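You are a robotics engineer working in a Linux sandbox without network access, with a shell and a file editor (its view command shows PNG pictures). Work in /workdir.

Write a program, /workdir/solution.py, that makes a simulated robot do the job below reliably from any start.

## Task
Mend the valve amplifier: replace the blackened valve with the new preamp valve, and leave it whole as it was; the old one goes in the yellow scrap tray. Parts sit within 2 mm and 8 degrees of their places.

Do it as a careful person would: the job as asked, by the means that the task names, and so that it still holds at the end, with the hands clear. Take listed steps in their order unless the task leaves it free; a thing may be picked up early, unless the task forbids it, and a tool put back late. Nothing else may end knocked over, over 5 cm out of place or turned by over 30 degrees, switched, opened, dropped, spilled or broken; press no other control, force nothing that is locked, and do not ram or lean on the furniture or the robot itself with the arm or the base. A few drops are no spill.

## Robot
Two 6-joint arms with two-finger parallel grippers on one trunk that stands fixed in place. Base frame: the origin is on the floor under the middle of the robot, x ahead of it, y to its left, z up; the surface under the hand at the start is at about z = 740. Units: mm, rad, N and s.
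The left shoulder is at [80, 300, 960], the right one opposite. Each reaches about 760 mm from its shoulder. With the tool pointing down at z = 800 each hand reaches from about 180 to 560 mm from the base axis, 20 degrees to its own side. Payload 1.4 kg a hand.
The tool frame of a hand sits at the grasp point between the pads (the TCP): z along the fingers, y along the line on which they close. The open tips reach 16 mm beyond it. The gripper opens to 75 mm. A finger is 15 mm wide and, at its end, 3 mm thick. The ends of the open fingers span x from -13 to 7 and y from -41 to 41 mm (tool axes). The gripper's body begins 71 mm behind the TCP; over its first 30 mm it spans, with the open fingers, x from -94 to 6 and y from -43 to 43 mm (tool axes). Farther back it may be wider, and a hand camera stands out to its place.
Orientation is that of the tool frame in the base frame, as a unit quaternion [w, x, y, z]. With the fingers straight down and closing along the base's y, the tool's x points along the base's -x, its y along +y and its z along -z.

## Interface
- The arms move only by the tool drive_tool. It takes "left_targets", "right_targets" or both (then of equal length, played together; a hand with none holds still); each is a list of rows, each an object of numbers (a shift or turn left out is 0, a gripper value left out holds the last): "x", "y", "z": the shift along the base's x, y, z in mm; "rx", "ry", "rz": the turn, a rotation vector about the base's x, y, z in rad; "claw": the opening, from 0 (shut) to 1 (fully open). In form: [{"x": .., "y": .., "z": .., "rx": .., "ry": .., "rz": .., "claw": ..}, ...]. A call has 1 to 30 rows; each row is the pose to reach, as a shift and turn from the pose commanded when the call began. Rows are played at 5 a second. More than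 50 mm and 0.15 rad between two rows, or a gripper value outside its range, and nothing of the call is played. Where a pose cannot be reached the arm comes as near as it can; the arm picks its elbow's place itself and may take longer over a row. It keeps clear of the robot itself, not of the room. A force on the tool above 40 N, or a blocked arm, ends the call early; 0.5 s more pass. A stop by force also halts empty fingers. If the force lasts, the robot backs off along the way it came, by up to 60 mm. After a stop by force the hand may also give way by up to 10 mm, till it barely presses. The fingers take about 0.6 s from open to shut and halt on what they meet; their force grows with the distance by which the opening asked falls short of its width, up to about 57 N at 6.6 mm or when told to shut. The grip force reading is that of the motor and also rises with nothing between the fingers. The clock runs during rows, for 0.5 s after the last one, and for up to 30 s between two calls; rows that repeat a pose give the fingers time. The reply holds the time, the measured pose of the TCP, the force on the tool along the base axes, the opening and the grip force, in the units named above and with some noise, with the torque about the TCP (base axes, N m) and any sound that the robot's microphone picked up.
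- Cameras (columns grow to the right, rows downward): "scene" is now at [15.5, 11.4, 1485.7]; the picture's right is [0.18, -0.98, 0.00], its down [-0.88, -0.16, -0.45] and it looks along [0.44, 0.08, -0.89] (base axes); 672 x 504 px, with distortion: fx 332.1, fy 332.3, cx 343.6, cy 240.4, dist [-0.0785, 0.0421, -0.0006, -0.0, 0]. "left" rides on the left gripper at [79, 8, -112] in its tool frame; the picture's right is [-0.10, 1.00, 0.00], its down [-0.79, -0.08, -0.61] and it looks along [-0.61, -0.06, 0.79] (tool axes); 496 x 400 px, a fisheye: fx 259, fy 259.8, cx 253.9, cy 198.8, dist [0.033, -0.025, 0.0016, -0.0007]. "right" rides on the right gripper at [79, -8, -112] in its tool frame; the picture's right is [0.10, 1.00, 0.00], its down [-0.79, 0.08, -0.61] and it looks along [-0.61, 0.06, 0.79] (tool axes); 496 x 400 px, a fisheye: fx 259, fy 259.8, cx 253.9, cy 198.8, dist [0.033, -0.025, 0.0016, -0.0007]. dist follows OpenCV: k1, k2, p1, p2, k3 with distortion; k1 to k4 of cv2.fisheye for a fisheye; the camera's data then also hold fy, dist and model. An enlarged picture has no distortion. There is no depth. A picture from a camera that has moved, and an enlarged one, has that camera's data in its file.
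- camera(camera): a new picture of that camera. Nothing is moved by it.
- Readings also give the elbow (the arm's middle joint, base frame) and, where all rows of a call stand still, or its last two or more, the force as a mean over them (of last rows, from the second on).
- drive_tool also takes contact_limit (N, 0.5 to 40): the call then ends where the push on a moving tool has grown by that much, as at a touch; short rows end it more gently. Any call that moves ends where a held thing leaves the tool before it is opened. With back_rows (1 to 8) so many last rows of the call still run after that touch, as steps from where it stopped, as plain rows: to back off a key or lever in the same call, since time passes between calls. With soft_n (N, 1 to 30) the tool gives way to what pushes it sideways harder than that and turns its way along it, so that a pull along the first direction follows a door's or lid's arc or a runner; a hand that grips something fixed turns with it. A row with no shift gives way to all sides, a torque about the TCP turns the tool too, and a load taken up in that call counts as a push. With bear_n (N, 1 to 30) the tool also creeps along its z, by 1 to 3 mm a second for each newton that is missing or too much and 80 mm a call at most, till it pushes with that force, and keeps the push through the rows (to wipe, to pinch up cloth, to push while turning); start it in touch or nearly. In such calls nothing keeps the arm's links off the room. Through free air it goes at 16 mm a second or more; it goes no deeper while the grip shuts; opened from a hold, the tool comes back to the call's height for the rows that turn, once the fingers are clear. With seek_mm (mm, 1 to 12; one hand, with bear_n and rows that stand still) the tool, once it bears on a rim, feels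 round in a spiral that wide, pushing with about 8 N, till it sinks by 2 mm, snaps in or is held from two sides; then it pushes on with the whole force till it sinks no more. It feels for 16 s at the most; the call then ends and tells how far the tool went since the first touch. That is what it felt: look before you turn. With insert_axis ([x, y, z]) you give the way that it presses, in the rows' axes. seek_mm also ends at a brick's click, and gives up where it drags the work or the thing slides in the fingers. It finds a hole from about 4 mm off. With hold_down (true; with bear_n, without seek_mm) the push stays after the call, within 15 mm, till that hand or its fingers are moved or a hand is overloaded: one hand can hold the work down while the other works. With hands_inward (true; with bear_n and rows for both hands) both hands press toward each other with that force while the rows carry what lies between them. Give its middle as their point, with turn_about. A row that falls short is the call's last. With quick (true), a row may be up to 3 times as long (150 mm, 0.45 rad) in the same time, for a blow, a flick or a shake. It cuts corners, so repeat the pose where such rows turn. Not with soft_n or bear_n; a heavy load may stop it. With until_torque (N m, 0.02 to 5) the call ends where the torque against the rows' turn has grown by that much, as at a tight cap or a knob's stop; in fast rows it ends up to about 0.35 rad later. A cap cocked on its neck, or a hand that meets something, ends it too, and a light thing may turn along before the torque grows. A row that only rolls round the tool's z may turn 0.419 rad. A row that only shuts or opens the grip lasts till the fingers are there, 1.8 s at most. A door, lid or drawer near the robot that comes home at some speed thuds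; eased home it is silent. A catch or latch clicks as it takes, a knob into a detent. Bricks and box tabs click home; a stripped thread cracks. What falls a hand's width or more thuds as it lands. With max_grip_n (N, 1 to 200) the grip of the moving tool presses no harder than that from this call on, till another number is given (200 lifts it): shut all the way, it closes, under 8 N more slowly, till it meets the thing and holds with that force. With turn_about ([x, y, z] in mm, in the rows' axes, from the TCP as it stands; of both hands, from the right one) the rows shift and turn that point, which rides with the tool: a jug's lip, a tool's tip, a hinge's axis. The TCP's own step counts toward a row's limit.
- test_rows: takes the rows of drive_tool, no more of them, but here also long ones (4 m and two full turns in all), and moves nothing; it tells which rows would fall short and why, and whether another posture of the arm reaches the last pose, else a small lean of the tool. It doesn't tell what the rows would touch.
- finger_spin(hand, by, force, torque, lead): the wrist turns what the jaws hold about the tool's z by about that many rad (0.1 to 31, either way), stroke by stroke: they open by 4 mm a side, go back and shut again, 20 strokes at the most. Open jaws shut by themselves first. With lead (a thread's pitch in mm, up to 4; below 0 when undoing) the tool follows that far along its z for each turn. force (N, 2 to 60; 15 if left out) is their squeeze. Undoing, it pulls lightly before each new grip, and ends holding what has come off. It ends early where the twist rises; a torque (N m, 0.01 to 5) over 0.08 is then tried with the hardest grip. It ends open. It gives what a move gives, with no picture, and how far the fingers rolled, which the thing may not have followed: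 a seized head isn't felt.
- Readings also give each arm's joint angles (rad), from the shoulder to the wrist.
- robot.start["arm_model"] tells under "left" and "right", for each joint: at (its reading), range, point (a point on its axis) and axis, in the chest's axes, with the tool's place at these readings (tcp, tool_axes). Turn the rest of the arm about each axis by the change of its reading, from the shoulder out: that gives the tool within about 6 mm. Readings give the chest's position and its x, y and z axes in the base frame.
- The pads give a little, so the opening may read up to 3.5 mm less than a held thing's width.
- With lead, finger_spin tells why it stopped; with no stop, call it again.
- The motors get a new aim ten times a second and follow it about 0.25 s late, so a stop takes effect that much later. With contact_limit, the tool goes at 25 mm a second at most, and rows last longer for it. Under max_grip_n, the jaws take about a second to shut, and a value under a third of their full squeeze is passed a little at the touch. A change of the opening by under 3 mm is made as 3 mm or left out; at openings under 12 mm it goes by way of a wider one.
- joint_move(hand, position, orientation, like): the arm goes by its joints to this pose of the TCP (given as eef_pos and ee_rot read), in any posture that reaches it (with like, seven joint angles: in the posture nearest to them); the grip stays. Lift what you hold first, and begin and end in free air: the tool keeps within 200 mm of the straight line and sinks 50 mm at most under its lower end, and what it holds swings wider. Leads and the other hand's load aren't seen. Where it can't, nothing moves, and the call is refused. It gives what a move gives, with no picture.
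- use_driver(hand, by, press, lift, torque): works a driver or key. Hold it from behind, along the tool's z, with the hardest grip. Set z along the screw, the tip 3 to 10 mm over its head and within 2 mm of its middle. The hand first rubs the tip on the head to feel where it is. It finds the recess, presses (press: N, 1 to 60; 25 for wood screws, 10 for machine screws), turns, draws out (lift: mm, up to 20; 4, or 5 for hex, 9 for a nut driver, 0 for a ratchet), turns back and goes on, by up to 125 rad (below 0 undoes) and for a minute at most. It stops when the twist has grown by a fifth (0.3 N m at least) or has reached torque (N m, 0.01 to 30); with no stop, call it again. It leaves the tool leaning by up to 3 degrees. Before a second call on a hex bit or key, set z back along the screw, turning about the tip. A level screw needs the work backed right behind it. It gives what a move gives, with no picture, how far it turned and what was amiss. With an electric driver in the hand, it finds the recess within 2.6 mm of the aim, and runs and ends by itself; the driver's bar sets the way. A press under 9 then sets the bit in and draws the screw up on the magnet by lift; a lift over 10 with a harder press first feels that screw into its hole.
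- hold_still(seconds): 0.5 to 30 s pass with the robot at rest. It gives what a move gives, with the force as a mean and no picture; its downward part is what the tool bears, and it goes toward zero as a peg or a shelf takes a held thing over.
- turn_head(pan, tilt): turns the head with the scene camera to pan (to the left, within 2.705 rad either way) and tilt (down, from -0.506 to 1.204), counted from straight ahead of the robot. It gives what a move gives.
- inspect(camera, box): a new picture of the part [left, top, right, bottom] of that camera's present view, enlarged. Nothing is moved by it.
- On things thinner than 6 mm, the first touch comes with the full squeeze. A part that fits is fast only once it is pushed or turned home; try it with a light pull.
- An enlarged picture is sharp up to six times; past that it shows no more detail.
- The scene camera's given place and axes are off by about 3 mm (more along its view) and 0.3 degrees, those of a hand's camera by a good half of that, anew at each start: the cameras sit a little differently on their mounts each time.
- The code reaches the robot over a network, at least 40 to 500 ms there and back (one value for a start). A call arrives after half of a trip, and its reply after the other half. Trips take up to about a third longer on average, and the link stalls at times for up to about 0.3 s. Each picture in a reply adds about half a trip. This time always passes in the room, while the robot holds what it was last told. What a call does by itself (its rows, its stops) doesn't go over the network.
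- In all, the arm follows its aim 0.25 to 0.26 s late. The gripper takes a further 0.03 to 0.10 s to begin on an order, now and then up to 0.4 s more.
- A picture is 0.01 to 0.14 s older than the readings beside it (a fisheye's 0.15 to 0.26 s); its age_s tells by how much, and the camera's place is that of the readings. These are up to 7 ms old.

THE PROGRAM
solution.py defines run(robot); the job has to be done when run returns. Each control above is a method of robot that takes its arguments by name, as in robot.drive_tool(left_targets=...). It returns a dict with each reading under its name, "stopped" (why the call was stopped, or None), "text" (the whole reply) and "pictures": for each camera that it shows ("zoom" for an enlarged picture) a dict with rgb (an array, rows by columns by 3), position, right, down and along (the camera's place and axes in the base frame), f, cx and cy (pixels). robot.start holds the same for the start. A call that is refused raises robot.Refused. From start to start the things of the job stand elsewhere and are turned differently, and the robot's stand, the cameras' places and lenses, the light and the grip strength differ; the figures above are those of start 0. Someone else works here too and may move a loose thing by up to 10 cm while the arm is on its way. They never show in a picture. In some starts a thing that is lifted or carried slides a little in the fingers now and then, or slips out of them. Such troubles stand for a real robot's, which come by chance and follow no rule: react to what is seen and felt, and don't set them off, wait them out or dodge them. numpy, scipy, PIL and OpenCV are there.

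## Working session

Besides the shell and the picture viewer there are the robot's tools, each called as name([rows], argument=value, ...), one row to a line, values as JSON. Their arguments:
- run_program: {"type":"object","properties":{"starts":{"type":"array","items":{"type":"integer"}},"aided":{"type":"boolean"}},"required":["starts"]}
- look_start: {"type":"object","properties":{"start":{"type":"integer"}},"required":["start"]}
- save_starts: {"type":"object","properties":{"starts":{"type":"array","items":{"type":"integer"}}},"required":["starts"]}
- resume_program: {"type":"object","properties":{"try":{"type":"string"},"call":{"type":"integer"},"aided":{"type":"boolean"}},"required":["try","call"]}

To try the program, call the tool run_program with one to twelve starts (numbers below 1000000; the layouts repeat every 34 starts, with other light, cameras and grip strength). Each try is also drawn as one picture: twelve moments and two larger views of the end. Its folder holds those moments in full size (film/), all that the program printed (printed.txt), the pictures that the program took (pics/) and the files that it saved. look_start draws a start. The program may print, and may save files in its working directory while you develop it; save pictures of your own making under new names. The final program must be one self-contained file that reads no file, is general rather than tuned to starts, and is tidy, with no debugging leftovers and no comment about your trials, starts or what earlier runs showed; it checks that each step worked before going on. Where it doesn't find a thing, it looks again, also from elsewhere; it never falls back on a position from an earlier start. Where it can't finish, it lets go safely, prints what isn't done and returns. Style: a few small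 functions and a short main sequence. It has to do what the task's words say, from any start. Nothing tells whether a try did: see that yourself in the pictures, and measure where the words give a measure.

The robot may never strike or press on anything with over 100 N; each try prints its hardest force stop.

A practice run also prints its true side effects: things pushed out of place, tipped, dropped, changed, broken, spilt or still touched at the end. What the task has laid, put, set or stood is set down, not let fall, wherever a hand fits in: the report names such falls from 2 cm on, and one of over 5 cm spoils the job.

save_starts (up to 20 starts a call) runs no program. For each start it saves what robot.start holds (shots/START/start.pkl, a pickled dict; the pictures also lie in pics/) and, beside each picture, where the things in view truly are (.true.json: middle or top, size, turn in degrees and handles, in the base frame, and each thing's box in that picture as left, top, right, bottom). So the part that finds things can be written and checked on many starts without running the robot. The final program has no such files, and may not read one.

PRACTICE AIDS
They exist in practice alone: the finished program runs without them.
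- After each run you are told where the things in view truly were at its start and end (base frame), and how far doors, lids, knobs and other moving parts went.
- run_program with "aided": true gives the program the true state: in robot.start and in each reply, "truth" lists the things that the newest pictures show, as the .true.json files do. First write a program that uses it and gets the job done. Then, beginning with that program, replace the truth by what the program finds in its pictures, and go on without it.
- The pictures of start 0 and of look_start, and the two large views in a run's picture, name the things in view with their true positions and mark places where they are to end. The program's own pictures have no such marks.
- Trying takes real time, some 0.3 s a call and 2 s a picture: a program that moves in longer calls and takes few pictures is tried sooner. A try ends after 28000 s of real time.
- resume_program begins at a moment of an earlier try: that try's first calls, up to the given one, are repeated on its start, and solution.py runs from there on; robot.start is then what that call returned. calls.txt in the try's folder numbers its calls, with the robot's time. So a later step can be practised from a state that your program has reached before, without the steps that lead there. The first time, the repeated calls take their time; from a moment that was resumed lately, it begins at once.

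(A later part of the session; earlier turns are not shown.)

run_program(starts=[109,106,111,116], aided=true)

```text
start 109: the program ran to its end; ended at 552 s after 282 calls; force stops 0; side effects: none; picture: runs/033_start109/film.png
truly, at the start (base frame, mm): valve cage middle [427.0, 80.0, 861.0], turned -90.0 degrees; preamp valve middle [480.0, 310.0, 784.0], turned -90.0 degrees; power valve middle [427.0, 80.0, 833.0], turned -90.0 degrees; rectifier valve middle [427.0, 10.0, 829.0], turned -90.0 degrees; shield can middle [427.0, 150.0, 835.0], turned -90.0 degrees; yellow scrap tray top [511.0, -185.0, 744.0], turned -92.0 degrees; valve stand middle [480.0, 310.0, 752.0], turned -90.0 degrees; yellow scrap tray middle [511.0, -185.0, 755.0], turned -92.0 degrees; valve amplifier middle [450.0, 80.0, 800.0], turned -90.0 degrees; leaflet middle [717.0, 93.0, 873.0], turned -96.0 degrees
truly, at the end (base frame, mm): valve cage middle [316.0, -88.0, 799.0], turned -88.0 degrees; preamp valve middle [480.0, 310.0, 784.0], turned -90.0 degrees; power valve middle [427.0, 80.0, 833.0], turned -90.0 degrees; rectifier valve middle [427.0, 10.0, 829.0], turned -90.0 degrees; shield can middle [427.0, 150.0, 835.0], turned -90.0 degrees; blackened valve middle [427.0, 150.0, 824.0], turned -90.0 degrees; yellow scrap tray top [511.0, -185.0, 744.0], turned -92.0 degrees; valve stand middle [480.0, 310.0, 752.0], turned -90.0 degrees; yellow scrap tray middle [511.0, -185.0, 755.0], turned -92.0 degrees
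t tool [ 278.9 -113.1  950.6] cmd [  7.  308.3 -51.5  -0.6  26.6   3. ] short [-3.5 -0.1 -0.6 -0.   1.  -1.1] F [-3.1 -1.7 -1. ] w 0.0 44.5
#267 532.2 r move<travel<tip_test tool [ 273.4 -115.   864. ] cmd [ -3.5  -0.1 -88.7  -0.3   1.   -1.1] short [ 2.   1.8 -2.1  0.  -0.3  0. ] F [-1.  -0.6  2. ] w 0.0 44.5
   fit72 anchor<see<tip_test pose [429.8  76.  803.6   0.2  -0.   -0. ] d [ 2.  -0.4  0.6  0.2 -0.  -0.1] share 0.82 n 320
   fit73 best<see<tip_test pose [ 280.4  -92.9  776.1  126.8   -1.3 -124.5] d [-0.3  0.1 -0.3 -2.2 -1.1 -1. ] share 0.85 n 377
#269 534.0 r move<settle<tip_test tool [ 274.8 -110.5  841.3] cmd [  2.2   2.9 -22.7   0.2  -0.3  -1. ] short [-0.8 -1.2  0.2  0.  -0.3  0. ] F [-0.3 -0.3  0.8] w 0.0 44.5
#270 535.1 r lower<tip_test tool [ 274.1 -111.3  837.6] cmd [-0.3 -0.5 -3.   0.  -0.1  0. ] short [ 0.4  0.3  0.7  0.  -0.1  0.1] F [0.1 1.4 1.6] w 0.0 44.5
#271 536.3 r lower<tip_test tool [ 274.7 -111.1  835.6] cmd [-0.  -0.1 -3.   0.  -0.1  0.1] short [-0.6 -0.3 -1.  -0.2  0.1  0.1] F [-0.3  0.1  1.2] w 0.0 44.6
#272 537.5 r lower<tip_test tool [ 273.7 -110.1  832.8] cmd [-0.3 -0.2 -3.  -0.1 -0.   0.1] short [ 0.7 -1.2 -0.2 -0.2  0.1  0.1] F [-0.5 -0.1  1.5] w 0.0 44.7
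#273 538.7 r lower<tip_test tool [ 274.2 -110.8  831.6] cmd [ 0.1 -0.6 -3.  -0.1  0.   0.1] short [-0.4  0.1 -1.8  0.   0.   0.3] F [1.5 0.6 9.2] w 0.0 44.4
#274 539.9 r tip_test tool [ 271.7 -111.6  829.1] cmd [ 0.   0.  -9.3  0.   0.   0. ] short [ 2.5  0.8 -6.8 -0.2 -0.8  0.2] F [ 5.9  0.  27.6] w 0.0 44.9
#275 541.9 r tip_test tool [ 293.9 -112.7  828.5] cmd [45.   0.8 -3.   0.   0.   0. ] short [22.8  1.9 -2.4  0.2 -5.9  0.7] F [-2.6  0.6 13.4] w 0.0 44.4
#276 543.3 r tip_test tool [ 373.  -107.5  788.9] cmd [ 55.   1. -28.   0.   0.   0.] short [-24.1  -4.2  11.6  -0.3   6.4  -0.4] F [-3.4 -0.8  0.6] w 0.0 44.4
#277 546.9 r move<rise<travel<park<survey tool [ 374.3 -107.6  946.6] cmd [  0.    0.  161.1  -0.   -0.   -0. ] short [-1.3  0.1  3.4 -0.  -0.1 -0.2] F [ 0.7 -0.1 -2.2] w 0.0 44.2
#278 550.5 r move<travel<park<survey tool [ 268.6 -421.8 1001.4] cmd [-104.3 -312.4   53.4    0.2  -27.3   -1.3] short [ 1.4  1.8 -1.4  0.7  0.   0.5] F [ 0.4  0.6 -1.1] w 0.0 44.6
      truth cage [316, -88, 799] 2 0
   fit74 survey pose [427.7  76.4 803.    0.    0.    0.1] d [-0.1  0.   0.   0.   0.  -0. ] share 0.76 n 363
   fit75 best<look_for<locate pose [316.6 -92.  741.7  -0.5  -0.2   1.9] d [-7.  -2.   0.8 -0.5 -0.2 11.8] share 0.75 n 235
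RESULT F OK [316.6 -92.  741.7]

start 106: the program ran to its end; ended at 619 s after 302 calls; force stops 0; side effects: none; picture: runs/033_start106/film.png
truly, at the start (base frame, mm): valve cage middle [477.0, 80.0, 861.0], turned -90.0 degrees; preamp valve middle [529.0, 319.0, 784.0], turned -86.0 degrees; power valve middle [477.0, 80.0, 833.0], turned -90.0 degrees; rectifier valve middle [477.0, 10.0, 829.0], turned -90.0 degrees; shield can middle [477.0, 150.0, 835.0], turned -90.0 degrees; yellow scrap tray top [540.0, -190.0, 744.0], turned -90.0 degrees; valve stand middle [529.0, 319.0, 752.0], turned -86.0 degrees; yellow scrap tray middle [540.0, -190.0, 755.0], turned -90.0 degrees; valve amplifier middle [500.0, 80.0, 800.0], turned -90.0 degrees; leaflet middle [759.0, -25.0, 873.0], turned -76.0 degrees
truly, at the end (base frame, mm): valve cage middle [372.0, -88.0, 799.0], turned -93.0 degrees; preamp valve middle [529.0, 319.0, 784.0], turned -86.0 degrees; power valve middle [477.0, 80.0, 833.0], turned -90.0 degrees; rectifier valve middle [477.0, 10.0, 829.0], turned -90.0 degrees; shield can middle [477.0, 150.0, 835.0], turned -90.0 degrees; blackened valve middle [477.0, 150.0, 824.0], turned -90.0 degrees; yellow scrap tray top [540.0, -190.0, 744.0], turned -90.0 degrees; valve stand middle [529.0, 319.0, 752.0], turned -86.0 degrees; yellow scrap tray middle [540.0, -190.0, 755.0], turned -90.0 degrees
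e<tip_test pose [478.4  83.5 799.3   0.   -0.1   0.4] d [-0.8  0.9  0.7  0.  -0.1  0.1] share 0.83 n 339
   fit73 best<see<tip_test pose [ 339.   -83.1  771.  -126.3    3.3  125.3] d [ 0.   0.6 -1.2 -0.1 -0.4 -0.1] share 0.77 n 369
#287 595.9 r move<settle<tip_test tool [ 332.7 -103.2  836.4] cmd [ -1.3   0.1 -20.7  -0.   -0.1   0.2] short [-1.1  0.5  0.1 -0.1 -0.1  0.2] F [-0.3  0.1  1.5] w 0.0 37.4
#288 597.2 r lower<tip_test tool [ 332.1 -102.8  833.7] cmd [-0.4  0.2 -3.  -0.1 -0.   0.1] short [ 0.2 -0.2 -0.3 -0.1 -0.   0.1] F [-0.1 -0.6  1. ] w 0.0 37.3
#289 598.5 r lower<tip_test tool [ 332.4 -103.   829.8] cmd [-0.2  0.  -3.  -0.1 -0.   0.1] short [-0.5  0.2  0.9 -0.   0.1  0.1] F [ 0.2 -0.3  1.2] w 0.0 37.5
#290 599.8 r lower<tip_test tool [ 331.9 -103.6  827.4] cmd [-0.3  0.1 -3.  -0.   0.   0.1] short [ 0.2  0.7 -0.6 -0.   0.   0.1] F [ 0.  -0.2  2.2] w 0.0 37.9
#291 601.1 r lower<tip_test tool [ 332.2 -102.9  823.6] cmd [-0.1  0.3 -3.  -0.   0.   0.1] short [-0.4 -0.4  0.8 -0.1  0.  -0. ] F [ 0.4 -0.3  2.5] w 0.0 37.3
#292 602.4 r lower<tip_test tool [ 332.  -102.4  823.1] cmd [-0.2  0.1 -3.  -0.1  0.   0. ] short [-0.  -0.4 -2.5 -0.1  0.   0. ] F [3.1 0.7 8.4] w 0.0 37.6
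#293 603.8 r lower<tip_test tool [ 331.8 -102.   822.5] cmd [-0.2 -0.1 -3.  -0.1  0.   0. ] short [ 0.  -0.5 -2.4 -0.3  0.1  0. ] F [ 4.7  0.3 14.6] w 0.0 38.1
#294 605.1 r tip_test tool [ 330.5 -102.6  821. ] cmd [ 0.   0.  -6.3  0.   0.   0. ] short [ 1.3  0.6 -4.8  0.2 -0.5 -0. ] F [ 1.9 -2.3 23.2] w 0.0 37.9
#295 607.2 r tip_test tool [ 351.4 -105.3  820.3] cmd [44.9 -2.4 -3.   0.   0.   0. ] short [24.   0.3 -2.3 -0.1 -6.   0.7] F [-4.9 -1.9 11.6] w 0.0 38.5
#296 608.7 r tip_test tool [ 431.1 -103.4  781.3] cmd [ 54.9  -2.9 -28.    0.    0.    0. ] short [-24.8  -4.8  11.   -0.5   6.4  -0.2] F [-4.9 -2.4  0.4] w 0.0 37.2
#297 612.6 r move<rise<travel<park<survey tool [ 431.4 -105.6  945.5] cmd [  0.    0.  168.7   2.5  -4.5   0. ] short [-0.3  2.2  4.5  0.7 -0.4 -0.1] F [-0.3 -0.3 -1.4] w 0.0 38.0
#298 616.5 r move<travel<park<survey tool [ 269.1 -423.  1001.4] cmd [-161.4 -314.4   54.5   -3.   -22.8    3. ] short [ 0.9  3.  -1.4  0.5 -0.2  0.5] F [-0.5  1.2 -2.4] w 0.0 37.5
      truth cage [372, -88, 799] -3 0
   fit74 survey pose [479.2  82.6 798.7   0.    0.    0.2] d [-0.  -0.   0.1  0.   0.   0. ] share 0.69 n 335
   fit75 best<look_for<locate pose [375.4 -85.3 735.6   0.3  -0.1  -2.7] d [ 2.6  0.2 -1.1  0.3 -0.2 17.1] share 0.77 n 258
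RESULT F OK [375.4 -85.3 735.6]

start 111: the program ran to its end; ended at 580 s after 285 calls; force stops 1, the hardest at 40 N; side effects: none; picture: runs/033_start111/film.png
truly, at the start (base frame, mm): valve cage middle [427.0, -20.0, 861.0], turned -90.0 degrees; preamp valve middle [480.0, 210.0, 784.0], turned -90.0 degrees; power valve middle [427.0, -20.0, 833.0], turned -90.0 degrees; rectifier valve middle [427.0, -90.0, 829.0], turned -90.0 degrees; shield can middle [427.0, 50.0, 835.0], turned -90.0 degrees; yellow scrap tray top [484.0, -270.0, 744.0], turned -75.0 degrees; yellow scrap tray middle [484.0, -270.0, 755.0], turned -75.0 degrees; valve stand middle [480.0, 210.0, 752.0], turned -90.0 degrees; valve amplifier middle [450.0, -20.0, 800.0], turned -90.0 degrees; leaflet middle [736.0, -40.0, 873.0], turned -78.0 degrees
truly, at the end (base frame, mm): valve cage middle [234.0, -187.0, 776.0], turned -89.0 degrees; preamp valve middle [480.0, 210.0, 784.0], turned -90.0 degrees; power valve middle [427.0, -20.0, 833.0], turned -90.0 degrees; rectifier valve middle [427.0, -90.0, 829.0], turned -90.0 degrees; shield can middle [427.0, 50.0, 835.0], turned -90.0 degrees; blackened valve middle [427.0, 50.0, 824.0], turned -90.0 degrees; yellow scrap tray top [484.0, -270.0, 744.0], turned -75.0 degrees; yellow scrap tray middle [484.0, -270.0, 755.0], turned -75.0 degrees; valve stand middle [480.0, 210.0, 752.0], turned -90.0 degrees
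-126.2] d [ 0.3  0.5 -1.6 -0.3 -0.6 -0.1] share 0.89 n 409
#272 561.4 r move<settle<tip_test tool [ 287.7 -203.5  833.1] cmd [ -1.1   1.9 -21.3  -0.1  -0.    0.3] short [-0.2 -0.4 -0.1 -0.1 -0.   0.3] F [0.4 0.  2. ] w 0.0 38.6
#273 562.9 r lower<tip_test tool [ 287.9 -202.1  829.8] cmd [-0.1 -0.2 -3.  -0.1 -0.   0.1] short [-0.3 -1.6  0.3  0.  -0.1 -0. ] F [-1.  -0.4  2.2] w 0.0 38.4
#274 564.3 r lower<tip_test tool [ 287.7 -202.2  826.7] cmd [-0.2 -0.7 -3.  -0.  -0.1  0.1] short [ 0.  -0.6  0.1 -0.   0.1  0.1] F [-0.5  0.3  1.7] w 0.0 38.5
#275 565.7 r lower<tip_test tool [ 287.5 -202.6  823.8] cmd [-0.1 -0.7 -3.  -0.  -0.   0.1] short [ 0.1 -0.3 -0.1 -0.  -0.   0.1] F [-1.  -1.1  1.4] w 0.0 38.9
#276 567.0 r lower<tip_test tool [ 287.  -202.8  822. ] cmd [ 0.  -0.5 -3.  -0.  -0.   0.1] short [ 0.5 -0.3 -1.2 -0.  -0.1  0.1] F [ 0.1 -0.4  5.7] w 0.0 38.5
#277 568.4 r lower<tip_test tool [ 287.1 -203.2  821.3] cmd [ 0.2 -0.4 -3.  -0.  -0.1  0.1] short [ 0.1 -0.  -2.3 -0.1 -0.1  0.2] F [-0.3  0.  13.4] w 0.0 38.7
#278 569.7 r tip_test tool [ 285.  -203.6  820.1] cmd [ 0.   0.  -4.8  0.   0.   0. ] short [ 2.1  0.4 -3.6  0.1 -0.3 -0. ] F [ 3.8  0.5 22.4] w 0.0 38.8
#279 571.3 r tip_test tool [ 296.5 -204.7  821.1] cmd [100.    0.8 -35.    0.    0.    0. ] short [ 88.5   1.9 -36.    0.2 -12.3   1.3] F [4.7 1.6 4.1] w 0.0 0.0 stopped in row 5 (right hand): the force on the tool passed its limit at 40 N (the readings are from after the stop); the commanded pose is now the measured one STOPPED stopped in row 5 (right hand): the force on the tool passed its limit at 40 N (the readings are from after the stop); the commanded pose is now the measured one
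Setback the right arm was stopped: stopped in row 5 (right hand): the force on the tool passed its limit at 40 N (the readings are from after the stop); the commanded pose is now the measured one
#280 574.5 r move<rise<travel<park<survey tool [ 298.5 -203.6  944.3] cmd [  0.    0.  128.9  -0.    0.   -0. ] short [-2.  -1.1  5.7 -0.2  0.8 -0.1] F [ 0.1  0.3 -2.3] w 0.0 0.0
#281 577.4 r move<travel<park<survey tool [ 266.4 -421.4 1002.1] cmd [ -28.5 -216.4   55.7   -0.5  -39.     1. ] short [ 3.6  1.4 -2.1  0.8 -1.3  1.2] F [ 0.6 -0.3  0.5] w 0.0 0.2
   fit64 survey pose [428.  -19.2 795.7   0.    0.   -0.2] d [-0.  0.  0.  0.  0.  0.] share 0.84 n 428
   fit65 best<look_for<locate pose [ 293.6 -184.4  769.2  127.1    0.4 -127.1] d [-9.9  8.   0.   0.   0.  10.6] share 0.63 n 251
RESULT E FAIL [ 293.6 -184.4  769.2]

start 116: the program ran to its end; ended at 482 s after 225 calls; force stops 0; side effects: none; picture: runs/033_start116/film.png
truly, at the start (base frame, mm): valve cage middle [427.0, 30.0, 861.0], turned -90.0 degrees; preamp valve middle [477.0, 279.0, 784.0], turned -87.0 degrees; power valve middle [427.0, 30.0, 833.0], turned -90.0 degrees; rectifier valve middle [427.0, -40.0, 829.0], turned -90.0 degrees; shield can middle [427.0, 100.0, 835.0], turned -90.0 degrees; yellow scrap tray top [488.0, -266.0, 744.0], turned -91.0 degrees; valve stand middle [477.0, 279.0, 752.0], turned -87.0 degrees; yellow scrap tray middle [488.0, -266.0, 755.0], turned -91.0 degrees; valve amplifier middle [450.0, 30.0, 800.0], turned -90.0 degrees; leaflet middle [740.0, 5.0, 873.0], turned -74.0 degrees
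truly, at the end (base frame, mm): valve cage middle [235.0, -140.0, 776.0], turned -93.0 degrees; preamp valve middle [477.0, 279.0, 784.0], turned -87.0 degrees; power valve middle [427.0, 30.0, 833.0], turned -90.0 degrees; rectifier valve middle [427.0, -40.0, 829.0], turned -90.0 degrees; shield can middle [427.0, 100.0, 835.0], turned -90.0 degrees; blackened valve middle [427.0, 100.0, 824.0], turned -90.0 degrees; yellow scrap tray top [488.0, -266.0, 744.0], turned -91.0 degrees; valve stand middle [477.0, 279.0, 752.0], turned -87.0 degrees; yellow scrap tray middle [488.0, -266.0, 755.0], turned -91.0 degrees
 -169.8  860.8] cmd [ -3.5   1.4 -90.8  -0.3   1.2  -1.7] short [ 2.1  0.7 -2.1 -0.  -0.7  0.1] F [-1.1 -0.5  0.9] w 0.0 44.7
   fit64 anchor<see<tip_test pose [431.6  24.5 799.3  -0.1   0.1   0.2] d [-1.3  0.7 -0.5 -0.1  0.1  0.1] share 0.79 n 347
   fit65 best<see<tip_test pose [ 298.9 -148.9  772.6 -126.8    4.   125.1] d [-0.7  0.5 -0.7 -0.5 -0.7 -0.3] share 0.83 n 397
#211 462.6 r move<settle<tip_test tool [ 291.9 -167.1  837.7] cmd [ -0.    2.2 -22.8  -0.1  -0.7  -0.1] short [-0.5 -1.1  0.4 -0.1 -0.3 -0.1] F [ 0.8 -0.9  1.6] w 0.0 45.0
#212 463.8 r lower<tip_test tool [ 292.5 -166.6  835.4] cmd [-0.2 -0.4 -3.  -0.1 -0.1 -0. ] short [-0.8 -0.9 -0.7 -0.1  0.1  0.1] F [-0.1 -0.6 -0.2] w 0.0 44.9
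#213 465.0 r lower<tip_test tool [ 292.6 -166.5  832.6] cmd [-0.4 -0.6 -3.  -0.1 -0.   0. ] short [-0.5 -0.7 -0.2 -0.1  0.1  0. ] F [ 0.1 -0.3  2.2] w 0.0 44.8
#214 466.2 r lower<tip_test tool [ 291.5 -167.4  828.9] cmd [-0.5 -0.7 -3.  -0.   0.   0. ] short [ 0.6  0.2  0.7 -0.2 -0.1  0.1] F [-0.9  0.   1.2] w 0.0 44.0
#215 467.4 r lower<tip_test tool [ 290.6 -167.9  826. ] cmd [-0.  -0.3 -3.  -0.1 -0.   0.1] short [ 0.9  0.2 -0.1 -0.1 -0.   0.1] F [-0.5 -0.1  1.7] w 0.0 44.9
#216 468.6 r lower<tip_test tool [ 290.4 -169.2  823.9] cmd [ 0.3 -0.1 -3.  -0.1 -0.   0.1] short [ 0.5  1.2 -0.9  0.1 -0.1  0.2] F [-1.9 -0.8  1.6] w 0.0 44.6
#217 469.8 r lower<tip_test tool [ 290.1 -167.8  823. ] cmd [ 0.4  0.4 -3.  -0.  -0.1  0.1] short [ 0.7 -1.  -2.1 -0.  -0.1 -0.1] F [-1.2 -1.4 10.8] w 0.0 44.8
#218 471.0 r tip_test tool [ 289.  -168.2  821.7] cmd [ 0.   0.  -6.2  0.   0.   0. ] short [ 1.1  0.4 -4.9  0.1 -0.3 -0. ] F [ 2.6 -1.1 22.8] w 0.0 44.0
#219 473.8 r tip_test tool [ 393.6 -172.7  783.9] cmd [ 99.8  -5.4 -30.    0.    0.    0. ] short [-4.8 -0.9  7.8 -0.2  1.3  0.8] F [-2.7 -1.   0.8] w 0.0 44.4
#220 477.4 r move<rise<travel<park<survey tool [ 392.2 -172.1  946.6] cmd [  0.    0.  166.1   0.    0.   -0. ] short [ 1.4 -0.6  3.4  0.1 -0.3 -0.5] F [ 0.3  0.3 -1. ] w 0.0 44.4
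#221 480.6 r move<travel<park<survey tool [ 270.2 -422.4 1004.2] cmd [-122.2 -247.9   53.4    0.8  -26.6    3.4] short [-0.2  2.4 -4.2  1.  -0.1  0.9] F [ 2.3 -0.4  2.5] w 0.0 44.1
      truth cage [235, -140, 776] -3 90
   fit66 survey pose [432.8  23.9 799.8   0.    0.    0.1] d [ 0. -0. -0.  0.  0.  0.] share 0.81 n 422
   fit67 best<look_for<locate pose [ 299.9 -149.5  773.3 -125.9    3.1  125.9] d [ -8.5  -4.    0.   -0.    0.  -13. ] share 0.66 n 283
RESULT A FAIL [ 299.9 -149.5  773.3]
```

```bash
cd /workdir; for d in runs/033_*; do echo $d; grep -E "^RESULT|Setback|r tip_test" $d/printed.txt | sed -E 's/ +/ /g; s/short \[[^]]*\]//; s/cmd \[ ?([-0-9.]+) [-0-9.]+ ([-0-9.]+)[^]]*\]/cmd \1 \2/' | cut -c1-130; done
```

```text
runs/033_start106
#60 118.8 r tip_test tool [ 333.4 -102.6 821. ] cmd 0. -6.2  F [ 4.2 -0.2 21.9] w 0.0 37.4
#61 120.9 r tip_test tool [ 433.1 -107.7 777.8] cmd 99.8 -35.  F [-5.4 -1.9 1.5] w 0.0 37.4
RESULT G OK [373.5 -85.9 736.1]
#114 230.9 r tip_test tool [ 334.3 -103.3 821.6] cmd 0. -3.8  F [ 4.1 -0.5 21.4] w 0.0 37.5
#115 233.8 r tip_test tool [ 436.7 -105.3 782.6] cmd 99.8 -30.  F [-5.9 -1.8 0.3] w 0.0 37.8
RESULT A OK [378. -85.9 735.4]
#169 343.3 r tip_test tool [ 342.2 -106.6 822.4] cmd 0. -3.7  F [ 0.9 -1.7 17.8] w 0.0 37.5
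#170 349.0 r tip_test tool [ 437.3 -111.1 756.8] cmd 99.7 0.  F [-2.5 -0.6 1.4] w 0.0 37.6
RESULT C FAIL [355.8 -88.9 772.1]
#186 388.4 r tip_test tool [ 345.7 -107.2 822.1] cmd 0. -9.3  F [ 4.7 -0.2 21.7] w 0.0 37.9
#187 390.1 r tip_test tool [ 447.9 -112.4 789.2] cmd 99.7 -22.  F [-6.3 -2.5 0.2] w 0.0 37.7
RESULT D OK [388.4 -90. 735.8]
#238 496.2 r tip_test tool [ 334.6 -103.2 822.4] cmd 0. -5.  F [ 1.4 -2.1 17.6] w 0.0 37.7
#239 497.9 r tip_test tool [ 433.5 -109.1 779.8] cmd 99.8 -35.  F [-5.5 -2.3 1.9] w 0.0 37.8
RESULT E OK [379.3 -89.9 736.6]
#294 605.1 r tip_test tool [ 330.5 -102.6 821. ] cmd 0. -6.3  F [ 1.9 -2.3 23.2] w 0.0 37.9
#295 607.2 r tip_test tool [ 351.4 -105.3 820.3] cmd 44.9 -3.  F [-4.9 -1.9 11.6] w 0.0 38.5
#296 608.7 r tip_test tool [ 431.1 -103.4 781.3] cmd 54.9 -28.  F [-4.9 -2.4 0.4] w 0.0 37.2
RESULT F OK [375.4 -85.3 735.6]
runs/033_start109
#55 102.5 r tip_test tool [ 279.9 -105.4 830.2] cmd 0. -5.  F [ 3.9 -1.3 22.1] w 0.0 44.5
#56 104.5 r tip_test tool [ 378.2 -104.9 787.2] cmd 100. -35.  F [-4.3 -2.4 1.7] w 0.0 45.1
RESULT G OK [318.3 -86.9 741.5]
#106 205.8 r tip_test tool [ 278.6 -112. 829.6] cmd 0. -6.8  F [ 3.2 0. 21.3] w 0.0 44.4
#107 208.6 r tip_test tool [ 379.5 -109.8 792.8] cmd 100. -30.  F [-4.3 -1.6 1. ] w 0.0 44.5
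RESULT A OK [319. -93. 741.6]
#157 303.3 r tip_test tool [ 273.2 -112.2 831.1] cmd 0. -4.7  F [ 3.9 0.8 18.3] w 0.0 44.8
#158 308.9 r tip_test tool [ 368.4 -110.2 767.2] cmd 100. 0.  F [-0.7 -0.7 2.4] w 0.0 44.1
RESULT C FAIL [284.9 -93.2 776.4]
#173 344.5 r tip_test tool [ 276.9 -113.3 827.9] cmd 0. -8.3  F [ 5. -1. 27.6] w 0.0 45.2
#174 346.1 r tip_test tool [ 377.2 -110.6 796.6] cmd 100. -22.  F [-4.2 -2.9 1.6] w 0.0 45.0
RESULT D OK [320.4 -93.2 741.7]
#226 449.2 r tip_test tool [ 274.2 -114. 830.4] cmd 0. -1.9  F [ 2.8 -0.9 19.7] w 0.0 44.0
#227 450.8 r tip_test tool [ 372.4 -111.2 788.8] cmd 100. -35.  F [-4.1 -2.1 1.5] w 0.0 43.9
RESULT E OK [316.2 -94.5 742. ]
#274 539.9 r tip_test tool [ 271.7 -111.6 829.1] cmd 0. -9.3  F [ 5.9 0. 27.6] w 0.0 44.9
#275 541.9 r tip_test tool [ 293.9 -112.7 828.5] cmd 45. -3.  F [-2.6 0.6 13.4] w 0.0 44.4
#276 543.3 r tip_test tool [ 373. -107.5 788.9] cmd 55. -28.  F [-3.4 -0.8 0.6] w 0.0 44.4
RESULT F OK [316.6 -92. 741.7]
runs/033_start111
#65 125.5 r tip_test tool [ 274.2 -194.2 819.7] cmd 0. -9.3  F [ 4.3 -0.5 29. ] w 0.0 38.4
#66 127.7 r tip_test tool [ 294.5 -194.4 820.4] cmd 45. -3.  F [-4.8 -0.9 13. ] w 0.0 38.6
#67 129.3 r tip_test tool [ 376.6 -188.9 780.7] cmd 55. -28.  F [-4.1 0. 0.3] w 0.0 38.6
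RESULT F OK [ 319.3 -173. 732.3]
#119 238.7 r tip_test tool [ 276.4 -208.3 819.4] cmd 0. -7.  F [ 4.5 -0.3 23.9] w 0.0 38.5
#120 240.9 r tip_test tool [ 376.2 -205.8 777.5] cmd 100. -35.  F [-3.5 -0.7 0.8] w 0.0 39.3
RESULT G OK [ 316.5 -188.7 732.4]
Setback the left arm was stopped: stopped in row 4 (left hand): the arm was blocked (hand on the robot's body); the commanded pose
#182 360.9 r tip_test tool [ 282.3 -206.2 820.1] cmd 0. -5.2  F [ 2.6 0.3 22.6] w 0.0 38.7
#183 363.9 r tip_test tool [ 373.7 -205.9 788.3] cmd 99.9 -30.  F [0.6 0.8 0.5] w 0.0 38.8
RESULT A OK [ 335.9 -260.8 732.7]
#243 487.8 r tip_test tool [ 275.2 -203.4 820.5] cmd 0. -4.  F [ 3.2 -0.3 20.3] w 0.0 38.8
#244 493.5 r tip_test tool [ 367.5 -200.6 760.8] cmd 100. 0.  F [-0.6 0.6 2. ] w 0.0 38.7
RESULT C FAIL [ 286.7 -184.8 769.2]
#260 531.3 r tip_test tool [ 277.8 -203.9 819.7] cmd 0. -6.8  F [ 4.6 0. 26. ] w 0.0 38.8
#261 533.1 r tip_test tool [ 378.4 -200.3 789.7] cmd 100. -22.  F [-3.9 -0.1 1. ] w 0.0 39.0
RESULT D FAIL [ 293.5 -184.6 769.2]
#278 569.7 r tip_test tool [ 285. -203.6 820.1] cmd 0. -4.8  F [ 3.8 0.5 22.4] w 0.0 38.8
#279 571.3 r tip_test tool [ 296.5 -204.7 821.1] cmd 100. -35.  F [4.7 1.6 4.1] w 0.0 0.0 stopped in row 5 (right hand): the force
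Setback the right arm was stopped: stopped in row 5 (right hand): the force on the tool passed its limit at 40 N (the readings are
RESULT E FAIL [ 293.6 -184.4 769.2]
runs/033_start116
Setback the cage slipped out of the left hand
#89 213.9 r tip_test tool [ 302.7 -171.2 823.6] cmd 0. -2.9  F [ 2.6 -2. 19.8] w 0.0 45.1
#90 219.5 r tip_test tool [ 387.7 -183.2 751.7] cmd 99. 0.  F [-2.5 0.5 15.7] w 0.0 45.1
RESULT C FAIL [ 312.6 -153.4 773.3]
#107 254.3 r tip_test tool [ 299.9 -171.7 820.7] cmd 0. -8.4  F [ 3. -1.7 26.9] w 0.0 44.4
#108 255.9 r tip_test tool [ 399.7 -184.3 787.4] cmd 99. -22.  F [-3.7 -2.2 0.3] w 0.0 44.7
RESULT D FAIL [ 313.5 -153.7 773.3]
#125 290.7 r tip_test tool [ 301.5 -172.6 822.3] cmd 0. -3.9  F [ 3.7 -0.1 22.5] w 0.0 44.1
#126 292.3 r tip_test tool [ 402. -184.3 780.7] cmd 99.1 -35.  F [-3.1 -1.1 1.5] w 0.0 44.3
RESULT E OK [ 340.9 -154.7 738.2]
#181 392.1 r tip_test tool [ 289.9 -168.3 820.7] cmd 0. -3.8  F [ 3.4 -1.7 23.3] w 0.0 44.6
#182 394.1 r tip_test tool [ 331.3 -169.8 809.6] cmd 44.9 -3.  F [-3.4 -0.5 0.8] w 0.0 44.6
#183 395.5 r tip_test tool [ 392.1 -169.5 781. ] cmd 54.9 -28.  F [-4.6 -0.7 1. ] w 0.0 43.9
RESULT F FAIL [ 299.5 -149.4 773.3]
#200 433.2 r tip_test tool [ 292.2 -168.3 820.5] cmd 0. -7.6  F [ 2.5 -1.2 23.2] w 0.0 44.7
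#201 435.2 r tip_test tool [ 392.8 -170.7 778.1] cmd 99.8 -35.  F [-3.5 -2. 1.4] w 0.0 44.6
RESULT G FAIL [ 299.6 -149.4 773.3]
#218 471.0 r tip_test tool [ 289. -168.2 821.7] cmd 0. -6.2  F [ 2.6 -1.1 22.8] w 0.0 44.0
#219 473.8 r tip_test tool [ 393.6 -172.7 783.9] cmd 99.8 -30.  F [-2.7 -1. 0.8] w 0.0 44.4
RESULT A FAIL [ 299.9 -149.5 773.3]
```

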